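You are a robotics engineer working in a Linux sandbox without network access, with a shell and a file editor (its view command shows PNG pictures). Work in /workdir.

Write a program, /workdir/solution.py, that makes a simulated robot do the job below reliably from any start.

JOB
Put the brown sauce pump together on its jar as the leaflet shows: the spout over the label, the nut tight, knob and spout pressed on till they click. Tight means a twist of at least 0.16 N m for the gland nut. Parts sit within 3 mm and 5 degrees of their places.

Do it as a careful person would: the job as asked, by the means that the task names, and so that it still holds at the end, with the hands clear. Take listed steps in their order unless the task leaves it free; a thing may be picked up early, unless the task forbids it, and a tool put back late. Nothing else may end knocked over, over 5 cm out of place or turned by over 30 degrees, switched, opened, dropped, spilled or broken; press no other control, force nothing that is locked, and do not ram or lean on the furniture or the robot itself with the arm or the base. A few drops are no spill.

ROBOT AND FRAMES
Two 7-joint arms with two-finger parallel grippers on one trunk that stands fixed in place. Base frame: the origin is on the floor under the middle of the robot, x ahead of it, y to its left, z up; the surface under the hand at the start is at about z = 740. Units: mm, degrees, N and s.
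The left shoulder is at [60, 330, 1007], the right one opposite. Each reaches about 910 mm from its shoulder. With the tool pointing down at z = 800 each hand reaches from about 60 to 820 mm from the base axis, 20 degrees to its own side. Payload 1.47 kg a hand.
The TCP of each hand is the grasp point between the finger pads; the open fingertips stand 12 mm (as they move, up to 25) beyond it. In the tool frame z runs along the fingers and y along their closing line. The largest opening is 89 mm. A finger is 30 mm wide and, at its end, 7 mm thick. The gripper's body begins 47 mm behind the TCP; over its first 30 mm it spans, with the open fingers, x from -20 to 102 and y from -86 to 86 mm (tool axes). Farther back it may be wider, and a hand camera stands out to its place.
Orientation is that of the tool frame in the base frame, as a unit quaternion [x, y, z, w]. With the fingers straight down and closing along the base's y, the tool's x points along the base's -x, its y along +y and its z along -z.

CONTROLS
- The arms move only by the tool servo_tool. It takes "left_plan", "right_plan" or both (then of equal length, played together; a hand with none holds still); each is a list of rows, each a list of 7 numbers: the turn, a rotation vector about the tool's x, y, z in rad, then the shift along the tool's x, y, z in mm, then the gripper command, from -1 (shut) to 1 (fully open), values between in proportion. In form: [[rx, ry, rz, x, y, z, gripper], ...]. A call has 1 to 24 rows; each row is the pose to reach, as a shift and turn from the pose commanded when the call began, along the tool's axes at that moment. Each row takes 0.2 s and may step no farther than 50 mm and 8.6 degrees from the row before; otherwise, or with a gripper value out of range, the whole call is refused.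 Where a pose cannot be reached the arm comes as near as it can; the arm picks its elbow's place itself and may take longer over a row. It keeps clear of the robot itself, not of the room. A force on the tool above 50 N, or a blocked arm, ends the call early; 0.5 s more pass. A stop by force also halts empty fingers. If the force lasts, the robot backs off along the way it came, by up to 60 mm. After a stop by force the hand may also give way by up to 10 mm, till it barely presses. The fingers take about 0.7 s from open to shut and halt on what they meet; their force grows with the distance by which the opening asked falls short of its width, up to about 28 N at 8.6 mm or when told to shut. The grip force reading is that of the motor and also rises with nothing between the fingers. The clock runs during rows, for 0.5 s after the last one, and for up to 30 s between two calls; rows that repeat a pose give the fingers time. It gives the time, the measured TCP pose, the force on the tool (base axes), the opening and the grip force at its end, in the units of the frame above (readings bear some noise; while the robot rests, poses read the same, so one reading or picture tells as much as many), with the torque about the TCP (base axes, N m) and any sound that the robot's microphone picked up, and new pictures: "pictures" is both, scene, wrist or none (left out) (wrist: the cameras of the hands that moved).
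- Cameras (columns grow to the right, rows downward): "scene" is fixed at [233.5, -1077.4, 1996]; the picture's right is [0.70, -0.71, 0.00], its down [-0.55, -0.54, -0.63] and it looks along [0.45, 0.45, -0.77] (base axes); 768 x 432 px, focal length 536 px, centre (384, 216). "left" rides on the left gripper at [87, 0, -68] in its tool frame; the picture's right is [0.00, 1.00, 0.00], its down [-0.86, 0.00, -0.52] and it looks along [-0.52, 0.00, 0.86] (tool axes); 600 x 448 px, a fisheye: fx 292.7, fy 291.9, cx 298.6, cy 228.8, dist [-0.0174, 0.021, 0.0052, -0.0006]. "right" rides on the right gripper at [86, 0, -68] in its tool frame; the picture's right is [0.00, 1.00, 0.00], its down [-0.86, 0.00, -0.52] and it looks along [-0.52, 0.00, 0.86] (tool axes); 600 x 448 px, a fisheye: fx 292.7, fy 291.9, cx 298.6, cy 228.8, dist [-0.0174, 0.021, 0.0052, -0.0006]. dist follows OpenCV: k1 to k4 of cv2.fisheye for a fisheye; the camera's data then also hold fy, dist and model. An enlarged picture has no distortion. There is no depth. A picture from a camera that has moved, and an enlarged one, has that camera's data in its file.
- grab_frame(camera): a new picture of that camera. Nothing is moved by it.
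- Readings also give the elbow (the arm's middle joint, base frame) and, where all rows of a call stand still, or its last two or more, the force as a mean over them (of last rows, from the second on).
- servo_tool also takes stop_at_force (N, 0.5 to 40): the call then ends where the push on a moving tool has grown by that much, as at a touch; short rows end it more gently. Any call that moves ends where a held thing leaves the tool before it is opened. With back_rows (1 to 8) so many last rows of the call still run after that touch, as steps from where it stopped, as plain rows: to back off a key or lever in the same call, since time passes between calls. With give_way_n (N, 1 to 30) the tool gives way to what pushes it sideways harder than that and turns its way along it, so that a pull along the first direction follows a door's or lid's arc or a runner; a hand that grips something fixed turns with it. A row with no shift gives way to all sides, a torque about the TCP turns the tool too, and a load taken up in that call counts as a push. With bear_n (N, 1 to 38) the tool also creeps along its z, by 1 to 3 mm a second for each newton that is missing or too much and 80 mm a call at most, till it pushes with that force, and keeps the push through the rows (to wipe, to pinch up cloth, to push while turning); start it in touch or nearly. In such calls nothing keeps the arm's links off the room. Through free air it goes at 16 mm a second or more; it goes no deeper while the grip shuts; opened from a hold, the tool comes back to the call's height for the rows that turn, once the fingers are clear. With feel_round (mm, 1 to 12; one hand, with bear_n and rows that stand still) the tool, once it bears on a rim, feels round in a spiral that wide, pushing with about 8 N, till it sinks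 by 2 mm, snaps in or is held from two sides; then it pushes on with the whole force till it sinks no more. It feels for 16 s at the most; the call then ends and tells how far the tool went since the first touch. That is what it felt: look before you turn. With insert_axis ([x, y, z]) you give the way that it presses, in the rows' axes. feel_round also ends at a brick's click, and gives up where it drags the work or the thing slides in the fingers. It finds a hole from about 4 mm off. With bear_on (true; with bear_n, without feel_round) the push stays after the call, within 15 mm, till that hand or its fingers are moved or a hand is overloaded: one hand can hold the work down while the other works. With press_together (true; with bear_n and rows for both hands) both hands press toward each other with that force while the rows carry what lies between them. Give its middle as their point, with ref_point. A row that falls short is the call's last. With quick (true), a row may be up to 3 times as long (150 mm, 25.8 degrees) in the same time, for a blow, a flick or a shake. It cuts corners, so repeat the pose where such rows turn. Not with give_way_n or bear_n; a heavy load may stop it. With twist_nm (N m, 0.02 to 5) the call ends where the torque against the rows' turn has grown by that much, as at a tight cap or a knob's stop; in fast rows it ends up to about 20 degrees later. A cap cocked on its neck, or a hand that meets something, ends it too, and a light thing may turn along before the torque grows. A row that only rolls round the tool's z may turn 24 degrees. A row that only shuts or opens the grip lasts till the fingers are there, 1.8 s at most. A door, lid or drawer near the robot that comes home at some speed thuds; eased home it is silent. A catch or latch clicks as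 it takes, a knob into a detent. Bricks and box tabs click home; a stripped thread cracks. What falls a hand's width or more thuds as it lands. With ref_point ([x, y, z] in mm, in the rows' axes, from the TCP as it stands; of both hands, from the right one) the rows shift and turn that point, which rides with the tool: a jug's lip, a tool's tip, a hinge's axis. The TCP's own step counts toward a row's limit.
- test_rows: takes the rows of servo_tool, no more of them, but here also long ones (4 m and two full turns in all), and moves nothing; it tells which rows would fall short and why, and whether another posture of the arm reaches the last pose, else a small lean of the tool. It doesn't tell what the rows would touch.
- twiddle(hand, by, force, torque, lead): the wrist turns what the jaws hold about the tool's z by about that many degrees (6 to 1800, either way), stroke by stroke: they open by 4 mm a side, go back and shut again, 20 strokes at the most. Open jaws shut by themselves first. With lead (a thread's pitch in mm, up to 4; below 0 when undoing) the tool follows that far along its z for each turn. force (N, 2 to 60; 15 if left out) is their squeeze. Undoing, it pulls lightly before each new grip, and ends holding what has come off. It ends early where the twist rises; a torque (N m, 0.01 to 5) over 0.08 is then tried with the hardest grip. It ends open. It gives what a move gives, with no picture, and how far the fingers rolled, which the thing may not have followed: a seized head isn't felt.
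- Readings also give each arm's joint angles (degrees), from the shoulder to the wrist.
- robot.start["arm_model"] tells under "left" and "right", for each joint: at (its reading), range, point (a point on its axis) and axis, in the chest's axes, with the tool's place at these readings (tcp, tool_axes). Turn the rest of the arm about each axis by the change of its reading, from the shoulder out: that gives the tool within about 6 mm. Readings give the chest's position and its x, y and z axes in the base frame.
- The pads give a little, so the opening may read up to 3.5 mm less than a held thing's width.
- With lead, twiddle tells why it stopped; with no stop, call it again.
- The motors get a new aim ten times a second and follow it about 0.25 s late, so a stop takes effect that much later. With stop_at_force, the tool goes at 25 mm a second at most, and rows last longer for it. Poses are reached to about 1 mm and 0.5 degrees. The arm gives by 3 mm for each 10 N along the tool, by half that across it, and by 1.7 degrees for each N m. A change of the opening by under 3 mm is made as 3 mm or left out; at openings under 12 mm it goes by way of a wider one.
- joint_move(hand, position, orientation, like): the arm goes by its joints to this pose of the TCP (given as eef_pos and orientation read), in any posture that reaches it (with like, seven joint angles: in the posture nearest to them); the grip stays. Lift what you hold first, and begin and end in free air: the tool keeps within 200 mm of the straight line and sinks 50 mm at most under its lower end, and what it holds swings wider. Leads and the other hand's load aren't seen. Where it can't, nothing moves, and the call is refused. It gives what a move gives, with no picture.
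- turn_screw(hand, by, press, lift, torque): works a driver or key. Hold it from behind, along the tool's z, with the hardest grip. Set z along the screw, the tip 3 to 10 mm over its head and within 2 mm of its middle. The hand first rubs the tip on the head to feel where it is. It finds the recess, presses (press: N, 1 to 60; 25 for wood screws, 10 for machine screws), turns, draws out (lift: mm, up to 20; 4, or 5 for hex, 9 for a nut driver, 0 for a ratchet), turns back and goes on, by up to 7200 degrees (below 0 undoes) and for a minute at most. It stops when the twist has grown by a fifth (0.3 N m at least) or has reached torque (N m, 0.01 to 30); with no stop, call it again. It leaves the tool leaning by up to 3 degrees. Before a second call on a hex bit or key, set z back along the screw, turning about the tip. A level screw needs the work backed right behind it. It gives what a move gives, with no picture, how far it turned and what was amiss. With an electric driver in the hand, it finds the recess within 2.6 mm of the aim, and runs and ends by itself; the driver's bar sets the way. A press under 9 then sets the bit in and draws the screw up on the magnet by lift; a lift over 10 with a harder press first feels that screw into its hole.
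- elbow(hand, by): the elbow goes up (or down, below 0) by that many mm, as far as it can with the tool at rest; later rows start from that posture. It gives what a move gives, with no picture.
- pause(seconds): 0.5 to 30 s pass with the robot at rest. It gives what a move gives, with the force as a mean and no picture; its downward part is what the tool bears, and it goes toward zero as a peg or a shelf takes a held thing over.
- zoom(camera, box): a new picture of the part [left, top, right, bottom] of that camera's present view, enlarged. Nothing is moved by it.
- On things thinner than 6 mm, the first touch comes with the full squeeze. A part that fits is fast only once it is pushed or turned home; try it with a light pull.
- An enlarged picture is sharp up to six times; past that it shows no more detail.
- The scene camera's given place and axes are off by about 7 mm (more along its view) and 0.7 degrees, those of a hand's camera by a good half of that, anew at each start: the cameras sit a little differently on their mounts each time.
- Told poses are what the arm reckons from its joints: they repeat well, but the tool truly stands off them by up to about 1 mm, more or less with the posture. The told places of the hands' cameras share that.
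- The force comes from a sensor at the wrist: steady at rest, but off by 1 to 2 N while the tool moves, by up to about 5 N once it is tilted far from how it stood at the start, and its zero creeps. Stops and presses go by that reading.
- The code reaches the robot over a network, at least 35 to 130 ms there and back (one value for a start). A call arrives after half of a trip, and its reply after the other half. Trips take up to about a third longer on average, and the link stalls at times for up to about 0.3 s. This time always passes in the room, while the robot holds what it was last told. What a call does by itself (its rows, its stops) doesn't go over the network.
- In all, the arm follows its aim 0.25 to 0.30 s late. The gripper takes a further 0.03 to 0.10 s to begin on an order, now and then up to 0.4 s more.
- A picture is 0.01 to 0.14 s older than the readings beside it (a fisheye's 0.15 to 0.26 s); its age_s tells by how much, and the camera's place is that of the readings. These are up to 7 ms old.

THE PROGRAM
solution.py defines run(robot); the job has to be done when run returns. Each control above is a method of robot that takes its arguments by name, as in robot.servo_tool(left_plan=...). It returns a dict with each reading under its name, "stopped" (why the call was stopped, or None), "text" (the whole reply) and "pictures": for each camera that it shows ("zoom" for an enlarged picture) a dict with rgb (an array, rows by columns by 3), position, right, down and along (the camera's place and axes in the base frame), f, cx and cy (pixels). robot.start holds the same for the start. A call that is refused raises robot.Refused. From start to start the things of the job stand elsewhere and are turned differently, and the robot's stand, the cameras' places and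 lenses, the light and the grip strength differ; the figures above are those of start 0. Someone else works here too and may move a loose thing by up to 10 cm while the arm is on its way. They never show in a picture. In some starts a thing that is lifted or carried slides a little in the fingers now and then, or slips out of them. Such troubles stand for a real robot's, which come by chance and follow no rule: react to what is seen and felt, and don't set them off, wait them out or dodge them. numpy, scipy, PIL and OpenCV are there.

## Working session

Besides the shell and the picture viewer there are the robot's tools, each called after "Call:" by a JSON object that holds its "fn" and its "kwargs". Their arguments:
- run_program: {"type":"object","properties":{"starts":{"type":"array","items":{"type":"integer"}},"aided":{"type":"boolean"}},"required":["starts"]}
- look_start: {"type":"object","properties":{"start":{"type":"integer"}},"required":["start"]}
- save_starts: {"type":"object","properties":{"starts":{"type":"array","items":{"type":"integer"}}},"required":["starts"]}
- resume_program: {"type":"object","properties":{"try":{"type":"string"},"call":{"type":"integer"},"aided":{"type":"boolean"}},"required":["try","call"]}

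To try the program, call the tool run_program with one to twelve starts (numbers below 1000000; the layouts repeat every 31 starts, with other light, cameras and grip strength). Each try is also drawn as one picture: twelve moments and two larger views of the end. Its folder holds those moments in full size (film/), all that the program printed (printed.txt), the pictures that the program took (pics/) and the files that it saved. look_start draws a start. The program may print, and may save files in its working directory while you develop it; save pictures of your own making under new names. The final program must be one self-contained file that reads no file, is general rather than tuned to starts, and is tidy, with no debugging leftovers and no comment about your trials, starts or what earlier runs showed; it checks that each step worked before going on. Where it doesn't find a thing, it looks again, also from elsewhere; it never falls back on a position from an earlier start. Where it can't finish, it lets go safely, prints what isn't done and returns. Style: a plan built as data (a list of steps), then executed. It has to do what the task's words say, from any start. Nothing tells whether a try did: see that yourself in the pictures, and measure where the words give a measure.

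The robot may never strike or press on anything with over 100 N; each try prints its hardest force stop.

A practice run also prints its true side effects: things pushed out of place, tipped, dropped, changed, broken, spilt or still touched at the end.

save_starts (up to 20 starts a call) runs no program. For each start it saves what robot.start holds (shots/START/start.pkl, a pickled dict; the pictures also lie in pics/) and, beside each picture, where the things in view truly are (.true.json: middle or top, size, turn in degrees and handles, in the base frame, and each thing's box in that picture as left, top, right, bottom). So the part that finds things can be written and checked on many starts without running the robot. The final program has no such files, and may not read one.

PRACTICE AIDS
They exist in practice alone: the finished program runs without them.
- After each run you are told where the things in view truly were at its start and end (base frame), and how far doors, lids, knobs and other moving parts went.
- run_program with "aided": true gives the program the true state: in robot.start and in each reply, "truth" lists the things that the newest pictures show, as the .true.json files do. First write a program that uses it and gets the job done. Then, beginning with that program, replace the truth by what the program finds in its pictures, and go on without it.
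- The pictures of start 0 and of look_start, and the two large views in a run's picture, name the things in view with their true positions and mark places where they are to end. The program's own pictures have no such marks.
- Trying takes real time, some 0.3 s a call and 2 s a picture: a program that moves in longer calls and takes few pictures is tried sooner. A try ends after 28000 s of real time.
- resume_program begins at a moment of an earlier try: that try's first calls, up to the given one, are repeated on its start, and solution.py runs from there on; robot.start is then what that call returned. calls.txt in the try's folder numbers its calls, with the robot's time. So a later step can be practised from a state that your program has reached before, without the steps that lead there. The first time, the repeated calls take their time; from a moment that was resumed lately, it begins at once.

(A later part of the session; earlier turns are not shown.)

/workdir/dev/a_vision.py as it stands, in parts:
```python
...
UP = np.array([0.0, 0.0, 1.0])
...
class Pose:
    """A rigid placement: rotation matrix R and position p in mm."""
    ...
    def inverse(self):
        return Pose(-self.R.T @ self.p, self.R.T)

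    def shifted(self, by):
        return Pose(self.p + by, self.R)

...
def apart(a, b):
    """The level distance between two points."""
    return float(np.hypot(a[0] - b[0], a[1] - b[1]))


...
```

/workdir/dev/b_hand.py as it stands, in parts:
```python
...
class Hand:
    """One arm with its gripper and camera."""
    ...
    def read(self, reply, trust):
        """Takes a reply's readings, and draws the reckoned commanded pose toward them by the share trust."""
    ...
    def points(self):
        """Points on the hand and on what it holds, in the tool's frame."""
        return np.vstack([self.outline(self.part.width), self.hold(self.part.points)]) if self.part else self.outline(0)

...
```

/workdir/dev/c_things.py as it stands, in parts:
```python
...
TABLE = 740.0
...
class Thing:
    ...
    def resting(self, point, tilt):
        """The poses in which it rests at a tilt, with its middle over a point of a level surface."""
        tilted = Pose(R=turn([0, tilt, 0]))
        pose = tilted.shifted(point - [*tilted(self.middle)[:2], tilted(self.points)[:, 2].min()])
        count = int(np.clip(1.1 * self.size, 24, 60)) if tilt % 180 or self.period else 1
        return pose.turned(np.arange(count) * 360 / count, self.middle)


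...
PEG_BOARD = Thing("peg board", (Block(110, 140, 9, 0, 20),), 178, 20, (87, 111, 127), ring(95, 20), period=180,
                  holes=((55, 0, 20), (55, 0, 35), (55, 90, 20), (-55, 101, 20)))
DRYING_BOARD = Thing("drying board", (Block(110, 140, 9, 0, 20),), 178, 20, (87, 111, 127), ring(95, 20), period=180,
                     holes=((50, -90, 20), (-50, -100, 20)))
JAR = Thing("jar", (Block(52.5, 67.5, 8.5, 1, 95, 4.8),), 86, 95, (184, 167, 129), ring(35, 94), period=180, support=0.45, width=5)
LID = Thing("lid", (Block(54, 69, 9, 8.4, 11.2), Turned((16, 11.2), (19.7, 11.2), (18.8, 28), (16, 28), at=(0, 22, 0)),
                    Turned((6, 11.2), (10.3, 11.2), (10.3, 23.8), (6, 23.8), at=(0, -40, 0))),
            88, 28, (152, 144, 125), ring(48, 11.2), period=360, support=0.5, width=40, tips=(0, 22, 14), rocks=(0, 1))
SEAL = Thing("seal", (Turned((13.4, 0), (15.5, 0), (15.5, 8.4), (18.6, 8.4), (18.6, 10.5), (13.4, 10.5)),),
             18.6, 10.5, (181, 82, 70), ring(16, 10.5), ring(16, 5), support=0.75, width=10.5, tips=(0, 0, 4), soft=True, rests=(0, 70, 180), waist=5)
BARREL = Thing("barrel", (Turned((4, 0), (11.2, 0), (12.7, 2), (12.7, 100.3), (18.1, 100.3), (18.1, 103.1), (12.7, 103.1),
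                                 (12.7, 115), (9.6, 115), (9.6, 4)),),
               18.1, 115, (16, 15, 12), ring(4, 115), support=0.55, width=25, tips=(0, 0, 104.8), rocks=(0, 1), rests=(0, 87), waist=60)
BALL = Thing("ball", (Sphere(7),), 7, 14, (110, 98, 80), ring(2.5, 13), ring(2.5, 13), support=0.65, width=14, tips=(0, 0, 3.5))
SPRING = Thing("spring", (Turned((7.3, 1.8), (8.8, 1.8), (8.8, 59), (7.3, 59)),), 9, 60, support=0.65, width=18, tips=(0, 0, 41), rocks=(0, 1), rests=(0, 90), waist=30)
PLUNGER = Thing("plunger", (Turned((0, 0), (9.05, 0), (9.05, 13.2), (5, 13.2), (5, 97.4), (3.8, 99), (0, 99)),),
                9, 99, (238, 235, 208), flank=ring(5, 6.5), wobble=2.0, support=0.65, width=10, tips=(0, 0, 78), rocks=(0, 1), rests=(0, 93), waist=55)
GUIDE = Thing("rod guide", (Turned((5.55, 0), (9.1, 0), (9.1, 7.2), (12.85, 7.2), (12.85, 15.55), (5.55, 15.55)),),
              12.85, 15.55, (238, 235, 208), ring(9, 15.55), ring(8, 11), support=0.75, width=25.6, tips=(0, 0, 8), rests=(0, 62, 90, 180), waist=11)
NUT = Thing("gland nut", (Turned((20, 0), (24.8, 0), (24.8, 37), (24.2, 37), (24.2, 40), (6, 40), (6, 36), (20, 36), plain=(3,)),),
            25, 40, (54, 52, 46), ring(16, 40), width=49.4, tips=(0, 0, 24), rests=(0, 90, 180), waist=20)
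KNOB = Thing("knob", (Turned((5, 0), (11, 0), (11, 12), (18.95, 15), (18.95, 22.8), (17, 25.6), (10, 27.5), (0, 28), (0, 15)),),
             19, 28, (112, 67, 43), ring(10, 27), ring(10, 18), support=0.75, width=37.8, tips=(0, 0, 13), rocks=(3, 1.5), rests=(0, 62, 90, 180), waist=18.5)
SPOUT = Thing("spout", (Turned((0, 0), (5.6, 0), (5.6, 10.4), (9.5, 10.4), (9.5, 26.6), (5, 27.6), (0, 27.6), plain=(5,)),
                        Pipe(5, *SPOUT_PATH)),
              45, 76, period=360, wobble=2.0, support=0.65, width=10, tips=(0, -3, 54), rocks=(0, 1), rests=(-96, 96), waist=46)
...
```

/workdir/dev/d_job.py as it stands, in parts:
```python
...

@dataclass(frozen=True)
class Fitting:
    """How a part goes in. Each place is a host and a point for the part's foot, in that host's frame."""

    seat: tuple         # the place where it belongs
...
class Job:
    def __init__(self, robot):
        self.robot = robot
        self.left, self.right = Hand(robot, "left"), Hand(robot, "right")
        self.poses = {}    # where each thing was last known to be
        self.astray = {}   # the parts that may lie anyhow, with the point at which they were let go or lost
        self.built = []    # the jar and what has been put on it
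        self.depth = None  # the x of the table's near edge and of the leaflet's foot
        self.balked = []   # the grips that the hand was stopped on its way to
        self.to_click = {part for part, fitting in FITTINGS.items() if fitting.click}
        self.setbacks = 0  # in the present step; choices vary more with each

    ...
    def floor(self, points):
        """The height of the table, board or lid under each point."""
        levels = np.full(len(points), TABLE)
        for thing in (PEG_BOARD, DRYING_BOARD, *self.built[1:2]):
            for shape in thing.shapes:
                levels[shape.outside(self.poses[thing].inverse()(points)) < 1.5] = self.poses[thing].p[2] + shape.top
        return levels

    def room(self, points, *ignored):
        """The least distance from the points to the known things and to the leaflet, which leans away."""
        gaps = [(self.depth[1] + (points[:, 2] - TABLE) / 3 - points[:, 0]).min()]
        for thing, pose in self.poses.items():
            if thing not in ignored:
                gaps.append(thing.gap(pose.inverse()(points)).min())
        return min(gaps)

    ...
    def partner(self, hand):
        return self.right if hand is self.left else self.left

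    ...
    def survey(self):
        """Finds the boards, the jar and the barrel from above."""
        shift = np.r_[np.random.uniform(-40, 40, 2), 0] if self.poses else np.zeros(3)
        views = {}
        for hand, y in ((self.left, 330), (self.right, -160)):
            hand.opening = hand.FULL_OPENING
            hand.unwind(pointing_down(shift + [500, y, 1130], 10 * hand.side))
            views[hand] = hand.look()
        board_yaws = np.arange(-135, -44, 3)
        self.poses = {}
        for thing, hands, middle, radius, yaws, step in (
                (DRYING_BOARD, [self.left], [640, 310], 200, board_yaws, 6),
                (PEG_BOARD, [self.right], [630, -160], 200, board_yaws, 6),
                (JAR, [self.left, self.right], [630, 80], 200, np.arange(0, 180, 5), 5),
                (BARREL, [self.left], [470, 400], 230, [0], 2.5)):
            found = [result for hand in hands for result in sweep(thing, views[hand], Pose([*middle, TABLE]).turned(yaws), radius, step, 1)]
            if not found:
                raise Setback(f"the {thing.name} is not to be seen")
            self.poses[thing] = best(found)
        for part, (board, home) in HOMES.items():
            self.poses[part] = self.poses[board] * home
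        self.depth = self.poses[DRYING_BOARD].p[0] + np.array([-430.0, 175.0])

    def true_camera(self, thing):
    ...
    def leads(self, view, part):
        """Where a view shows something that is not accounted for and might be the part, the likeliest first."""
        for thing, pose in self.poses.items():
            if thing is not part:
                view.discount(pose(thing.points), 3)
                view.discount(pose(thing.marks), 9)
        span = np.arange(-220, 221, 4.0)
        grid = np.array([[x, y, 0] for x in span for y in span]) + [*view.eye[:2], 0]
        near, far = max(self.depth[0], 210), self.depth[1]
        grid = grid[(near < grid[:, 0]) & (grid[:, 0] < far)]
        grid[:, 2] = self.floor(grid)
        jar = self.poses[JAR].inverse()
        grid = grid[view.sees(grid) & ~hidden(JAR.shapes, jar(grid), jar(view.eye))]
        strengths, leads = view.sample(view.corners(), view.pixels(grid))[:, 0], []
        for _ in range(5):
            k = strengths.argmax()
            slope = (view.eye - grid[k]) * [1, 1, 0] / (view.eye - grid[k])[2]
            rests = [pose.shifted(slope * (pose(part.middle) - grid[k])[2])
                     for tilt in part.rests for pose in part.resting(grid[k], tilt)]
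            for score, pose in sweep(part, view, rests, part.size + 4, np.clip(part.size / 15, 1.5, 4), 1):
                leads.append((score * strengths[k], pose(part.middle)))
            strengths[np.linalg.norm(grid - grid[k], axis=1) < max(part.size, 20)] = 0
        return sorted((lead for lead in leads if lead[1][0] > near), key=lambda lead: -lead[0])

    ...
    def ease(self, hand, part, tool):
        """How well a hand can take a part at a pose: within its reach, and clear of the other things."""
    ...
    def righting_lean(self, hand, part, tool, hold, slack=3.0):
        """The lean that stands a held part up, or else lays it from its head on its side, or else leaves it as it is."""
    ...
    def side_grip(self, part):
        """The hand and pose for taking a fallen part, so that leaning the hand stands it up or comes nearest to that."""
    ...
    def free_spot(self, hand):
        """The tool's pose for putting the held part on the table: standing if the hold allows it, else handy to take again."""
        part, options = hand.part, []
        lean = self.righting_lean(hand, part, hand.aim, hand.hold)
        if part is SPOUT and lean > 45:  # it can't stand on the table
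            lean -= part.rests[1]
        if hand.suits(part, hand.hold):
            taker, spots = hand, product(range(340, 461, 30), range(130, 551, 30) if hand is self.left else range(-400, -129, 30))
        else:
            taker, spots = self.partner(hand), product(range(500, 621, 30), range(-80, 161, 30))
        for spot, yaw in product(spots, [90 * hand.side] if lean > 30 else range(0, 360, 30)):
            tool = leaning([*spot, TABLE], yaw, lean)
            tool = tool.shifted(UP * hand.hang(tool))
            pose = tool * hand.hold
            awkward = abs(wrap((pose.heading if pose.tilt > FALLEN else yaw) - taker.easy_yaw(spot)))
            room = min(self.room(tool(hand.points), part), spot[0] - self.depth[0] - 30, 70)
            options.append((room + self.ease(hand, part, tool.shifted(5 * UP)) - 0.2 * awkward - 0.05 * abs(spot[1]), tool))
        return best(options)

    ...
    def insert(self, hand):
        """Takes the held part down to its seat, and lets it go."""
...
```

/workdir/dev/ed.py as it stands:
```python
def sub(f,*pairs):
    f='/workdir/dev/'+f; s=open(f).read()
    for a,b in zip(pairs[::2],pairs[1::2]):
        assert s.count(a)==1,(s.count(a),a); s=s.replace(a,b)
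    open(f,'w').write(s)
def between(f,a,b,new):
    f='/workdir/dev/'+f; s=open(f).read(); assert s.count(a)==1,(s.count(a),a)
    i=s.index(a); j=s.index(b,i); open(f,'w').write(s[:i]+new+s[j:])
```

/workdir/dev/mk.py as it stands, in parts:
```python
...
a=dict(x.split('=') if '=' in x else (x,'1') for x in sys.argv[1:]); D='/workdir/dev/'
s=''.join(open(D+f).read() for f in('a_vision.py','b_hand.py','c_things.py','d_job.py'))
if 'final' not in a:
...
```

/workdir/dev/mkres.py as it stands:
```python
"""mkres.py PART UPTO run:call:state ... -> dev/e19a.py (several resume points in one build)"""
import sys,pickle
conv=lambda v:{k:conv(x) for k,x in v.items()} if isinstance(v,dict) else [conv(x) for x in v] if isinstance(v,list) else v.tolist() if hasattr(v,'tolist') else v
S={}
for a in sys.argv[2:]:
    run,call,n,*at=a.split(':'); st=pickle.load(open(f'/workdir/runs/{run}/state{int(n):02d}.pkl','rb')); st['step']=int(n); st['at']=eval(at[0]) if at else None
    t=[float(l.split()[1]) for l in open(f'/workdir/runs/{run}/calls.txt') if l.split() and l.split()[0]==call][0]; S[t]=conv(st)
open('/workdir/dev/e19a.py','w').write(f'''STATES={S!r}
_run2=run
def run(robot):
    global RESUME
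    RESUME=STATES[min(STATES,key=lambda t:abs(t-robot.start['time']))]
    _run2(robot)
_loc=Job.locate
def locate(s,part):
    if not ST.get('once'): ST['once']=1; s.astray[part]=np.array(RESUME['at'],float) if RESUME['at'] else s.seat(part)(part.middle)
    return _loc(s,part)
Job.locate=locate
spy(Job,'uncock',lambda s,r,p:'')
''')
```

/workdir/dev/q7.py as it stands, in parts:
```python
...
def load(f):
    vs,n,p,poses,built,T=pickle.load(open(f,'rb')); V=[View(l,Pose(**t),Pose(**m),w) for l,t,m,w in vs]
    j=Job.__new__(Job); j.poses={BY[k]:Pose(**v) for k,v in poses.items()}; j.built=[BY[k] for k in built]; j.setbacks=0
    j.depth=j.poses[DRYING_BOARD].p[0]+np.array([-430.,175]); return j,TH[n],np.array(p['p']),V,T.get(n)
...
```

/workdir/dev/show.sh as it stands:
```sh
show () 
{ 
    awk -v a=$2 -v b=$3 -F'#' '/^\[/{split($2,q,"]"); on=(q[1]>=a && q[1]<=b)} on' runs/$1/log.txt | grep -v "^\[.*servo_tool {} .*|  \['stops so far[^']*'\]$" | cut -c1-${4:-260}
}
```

```bash
cd /workdir && grep -n "depth" dev/d_job.py dev/z_dev.py | cut -c1-220; python3 - <<'E'
import sys; sys.path.insert(0,'/workdir/dev')
from ed import *
sub('d_job.py',"        self.depth = None  # the x of the table's near edge and of the leaflet's foot\n","        self.area = None   # the free part of the table: its near edge, the leaflet's foot and its right end\n",
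'''        """The least distance from the points to the known things and to the leaflet, which leans away."""
        gaps = [(self.depth[1] + (points[:, 2] - TABLE) / 3 - points[:, 0]).min()]
''','''        """The least distance from the points to the known things and to the sides of the free area, which lean away."""
        x, y, z = points.T
        gaps = [(np.minimum(self.area.far - x, y - self.area.right) + (z - TABLE) / 3).min()]
''',
"        self.depth = self.poses[DRYING_BOARD].p[0] + np.array([-430.0, 175.0])\n","        x, y, _ = self.poses[DRYING_BOARD].p\n        self.area = Area(near=x - 430, far=x + 175, right=y - 880)\n",
"""        near, far = max(self.depth[0], 210), self.depth[1]
        grid = grid[(near < grid[:, 0]) & (grid[:, 0] < far)]
""","""        near = max(self.area.near, 210)
        grid = grid[(near < grid[:, 0]) & (grid[:, 0] < self.area.far) & (grid[:, 1] > self.area.right + 50)]
""",
"spot[0] - self.depth[0] - 30","spot[0] - self.area.near - 30",
"taker, spots = self.partner(hand), product(range(500, 621, 30), range(-80, 161, 30))","taker, spots = self.partner(hand), product(range(380, 621, 40), range(-150, 151, 30))",
"            options.append((room + self.ease(hand, part, tool.shifted(5 * UP)) - 0.2 * awkward - 0.05 * abs(spot[1]), tool))",
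"            remote = 0.05 * abs(spot[1]) if taker is hand else 0.2 * apart(spot, taker.shoulder)\n            options.append((room + self.ease(hand, part, tool.shifted(5 * UP)) - 0.2 * awkward - remote, tool))",
"\n\n@dataclass(frozen=True)\nclass Fitting:","\nArea = namedtuple(\"Area\", \"near far right\")\n\n\n@dataclass(frozen=True)\nclass Fitting:")
s=open('/workdir/dev/z_dev.py').read()
import re
s=re.sub(r"s\.depth=s\.poses\[DRYING_BOARD\]\.p\[0\]\+np\.array\(\[[^\]]*\]\)","s.area=Area(*(s.poses[DRYING_BOARD].p[[0,0,1]]+[-430,175,-880]))",s); open('/workdir/dev/z_dev.py','w').write(s)
E
grep -c "s.area" dev/z_dev.py; . dev/show.sh; show 058_start109 792 800 200 | grep -v see_held | head; ls runs/058_start109/state*; python3 dev/mkres.py x 058_start109:831:13:277,142,748; sed -i "s/^spy(Job,'uncock'.*//" dev/e19a.py; python3 dev/mk.py keep=0 attempts=3 tail=e19a.py
```

```text
dev/d_job.py:52:        self.depth = None  # the x of the table's near edge and of the leaflet's foot
dev/d_job.py:77:        gaps = [(self.depth[1] + (points[:, 2] - TABLE) / 3 - points[:, 0]).min()]
dev/d_job.py:213:        self.depth = self.poses[DRYING_BOARD].p[0] + np.array([-430.0, 175.0])
dev/d_job.py:272:        near, far = max(self.depth[0], 210), self.depth[1]
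dev/d_job.py:582:            room = min(self.room(tool(hand.points), part), spot[0] - self.depth[0] - 30, 70)
dev/d_job.py:669:    def enter(self, hand, mouth, depth):
dev/d_job.py:677:            free = hand.move(tool.shifted(-depth * UP), step=1.2, stop_at_force=3)
dev/d_job.py:678:            if free or tool.p[2] - hand.pose.p[2] > min(ENTERED, depth - 0.5):
dev/z_dev.py:88:            init(s,r); s.poses={by[n]:Pose(**p) for n,p in st['poses'].items()}; s.built=[by[n] for n in st['built']]; s.left.mount,s.right.mount=[Pose(**m) for m in st['mounts']]; s.left.doubt=s.right.do
1
[1258 #794]    sweep lid 20 0.1s [] TRUE [386.0, 105.0] z[827.0, 855.0] yaw -90.0 tilt 0
[1268 #798]    v103 recognise lid sup 0.76 n 250 p [385.5 106.  827.2] yaw -90.1 d [0.9 0.  0.4] [0.  0.  0.4] TRUE [386.0, 105.0] z[827.0, 855.0] yaw -90.0 tilt 0
[1268 #798]    v103 recognise lid sup 0.31 n 313 p [385.1 111.5 827.6] yaw -81.5 d [ 0.4 -0.4  0.8] [0.  0.  0.9] TRUE [386.0, 105.0] z[827.0, 855.0] yaw -90.0 tilt 0
[1270 #800]    v104 see_built lid sup 0.93 n 149 p [385.5 105.8 827.2] yaw -90.1 d [-0.1 -0.1 -0. ] [0. 0. 0.] TRUE [386.0, 105.0] z[827.0, 855.0] yaw -90.0 tilt 0
runs/058_start109/state00.pkl
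runs/058_start109/state01.pkl
runs/058_start109/state02.pkl
runs/058_start109/state03.pkl
runs/058_start109/state04.pkl
runs/058_start109/state05.pkl
runs/058_start109/state06.pkl
runs/058_start109/state07.pkl
runs/058_start109/state08.pkl
runs/058_start109/state09.pkl
runs/058_start109/state10.pkl
runs/058_start109/state11.pkl
runs/058_start109/state12.pkl
runs/058_start109/state13.pkl
```

```bash
cd /workdir && cat > /tmp/q.py <<'E'
for f in ('a_vision','b_hand','c_things','d_job'): exec(open(f'/workdir/dev/{f}.py').read())
import pickle,glob,time
np.set_printoptions(suppress=True,precision=1,linewidth=170)
ALL=[JAR,LID,SEAL,BARREL,BALL,SPRING,PLUNGER,GUIDE,NUT,KNOB,SPOUT,PEG_BOARD,DRYING_BOARD]; by={t.name:t for t in ALL}
def mk(name):
    h=Hand.__new__(Hand); h.name=name; h.side=1 if name=='left' else -1; h.shoulder=np.array([60.,330*h.side,1007]); h.part=h.hold=None; h.opening=30; return h
rng=np.random.default_rng(0); counts=[]
for d in sorted(glob.glob('/workdir/runs/058_*')):
    st=pickle.load(open(d+'/state13.pkl','rb')); out=[]
    for trial in range(4):
        j=Job.__new__(Job); j.poses={by[k]:Pose(**p) for k,p in st['poses'].items()}; j.built=[by[k] for k in st['built']]; j.setbacks=1; j.balked=[]
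        j.left,j.right=mk('left'),mk('right'); j.area=Area(*(j.poses[DRYING_BOARD].p[[0,0,1]]+[-430,175,-880]))
        while True:
            p=np.array([rng.uniform(280,680),rng.uniform(-250,250),0]); p[2]=j.floor(p[None])[0]
            ps=SPOUT.resting(p,rng.choice(SPOUT.rests)); pose=ps[rng.integers(len(ps))]; pts=pose(SPOUT.points)
            if np.ptp(j.floor(pts))==0 and j.room(pts,SPOUT,PEG_BOARD,DRYING_BOARD)>5: break
        j.poses[SPOUT]=pose; s=''; t=time.time()
        for n in range(6):
            hand,grip=j.side_grip(SPOUT); hold=grip.inverse()*j.poses[SPOUT]; lean=j.righting_lean(hand,SPOUT,grip,hold); s+=hand.name[0]
            if lean>45: break
            hand.part,hand.hold,hand.aim=SPOUT,hold,grip; tool=j.free_spot(hand); j.poses[SPOUT]=tool*hold; hand.part=None; s+=f'({tool.p[0]:.0f},{tool.p[1]:.0f})'
        counts.append(n); out.append(s)
    print(d[-8:],' | '.join(out),'%.0fs'%(time.time()-t))
print(np.bincount(counts))
E
python3 /tmp/q.py
```

```text
start100 r | l(340,220)l | l(340,250)l | l 0s
start107 r(580,150)l | l | r | l 0s
start108 l | r | l(380,-150)r | r(620,30)l 2s
start109 r(580,150)l(340,520)l | r(580,150)l | r(580,120)l | r(580,150)l 2s
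start110 l(380,-150)r | l(380,-150)r | r | l 0s
start111 l(380,-150)r | r | l | r 0s
start112 r | l(370,250)l | l | l 0s
start124 r | r(580,120)l(340,490)l | r | r 0s
start125 l | l | r(380,-60)l | r 0s
start126 l(380,-150)r | l | l | l 0s
start127 l | l | r | r 0s
start128 l(380,-150)r | l | l(380,-150)r | l(380,-150)r 2s
[29 17  2]
```

```bash
cd /workdir && ls && ls dev && wc -l dev/a_vision.py dev/b_hand.py dev/c_things.py dev/d_job.py && cat dev/mk.py
```

```text
__pycache__
dev
dev_bak1
dev_bak2
dev_bak3
dev_bak4
dev_bak5
dev_bak6
pics
runs
shots
solution.py
start0
survey.py
a_vision.py
a_vision_old.py
b_hand.py
c1.py
c2.py
c3.py
c_things.py
d_job.py
dbg.py
e1.py
e10.py
e11.py
e12.py
e13.py
e14.py
e15.py
e16.py
e17.py
e18.py
e19.py
e19a.py
e2.py
e20.py
e21.py
e3.py
e30.py
e31.py
e32.py
e4.py
e5.py
e6.py
e7.py
e8.py
e9.py
ed.py
lib.py
lib0.py
lib1.py
mL.pkl
mR.pkl
mk.py
mk.sh
mkres.py
mont.py
p2.py
p3.py
p4.py
p5.py
p6.py
p7.py
parts0.py
parts1.py
q1.py
q10.py
q11.py
q12.py
q13.py
q2.py
q3.py
q4.py
q5.py
q6.py
q7.py
q8.py
q9.py
r1.py
r2.py
rect.py
s1.py
s2.py
shapefit.py
show.sh
sm.py
t1.py
t2.py
t3.py
t4.py
t5.py
t5b.py
t6.py
t7.py
t8.py
t9.py
v1.py
v2.py
z_dev.py
  454 dev/a_vision.py
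  172 dev/b_hand.py
  130 dev/c_things.py
  834 dev/d_job.py
 1590 total
"""mk.py [final] [upto=N] [resume=runs/xxx/stateNN.pkl] [attempts=N] [keep=0]"""
import sys,pickle
a=dict(x.split('=') if '=' in x else (x,'1') for x in sys.argv[1:]); D='/workdir/dev/'
s=''.join(open(D+f).read() for f in('a_vision.py','b_hand.py','c_things.py','d_job.py'))
if 'final' not in a:
    res=None
    if 'resume' in a:
        res=pickle.load(open(a['resume'],'rb')); res['step']=int(a['resume'][-6:-4]); print('resume at call',res['call'])
        conv=lambda v:{k:conv(x) for k,x in v.items()} if isinstance(v,dict) else [conv(x) for x in v] if isinstance(v,list) else v.tolist() if hasattr(v,'tolist') else v
        res=conv(res)
    s+=open(D+'dbg.py').read()+f"\nKEEP={a.get('keep',1)}; UPTO={a.get('upto',0)}; RESUME={res!r}\n"+(f"ATTEMPTS={a['attempts']}\n" if 'attempts' in a else '')+open(D+'z_dev.py').read()
    if 'tail' in a: s+='\n'+open(D+a['tail']).read()
open('/workdir/solution.py','w').write(s); compile(s,'solution.py','exec')
```

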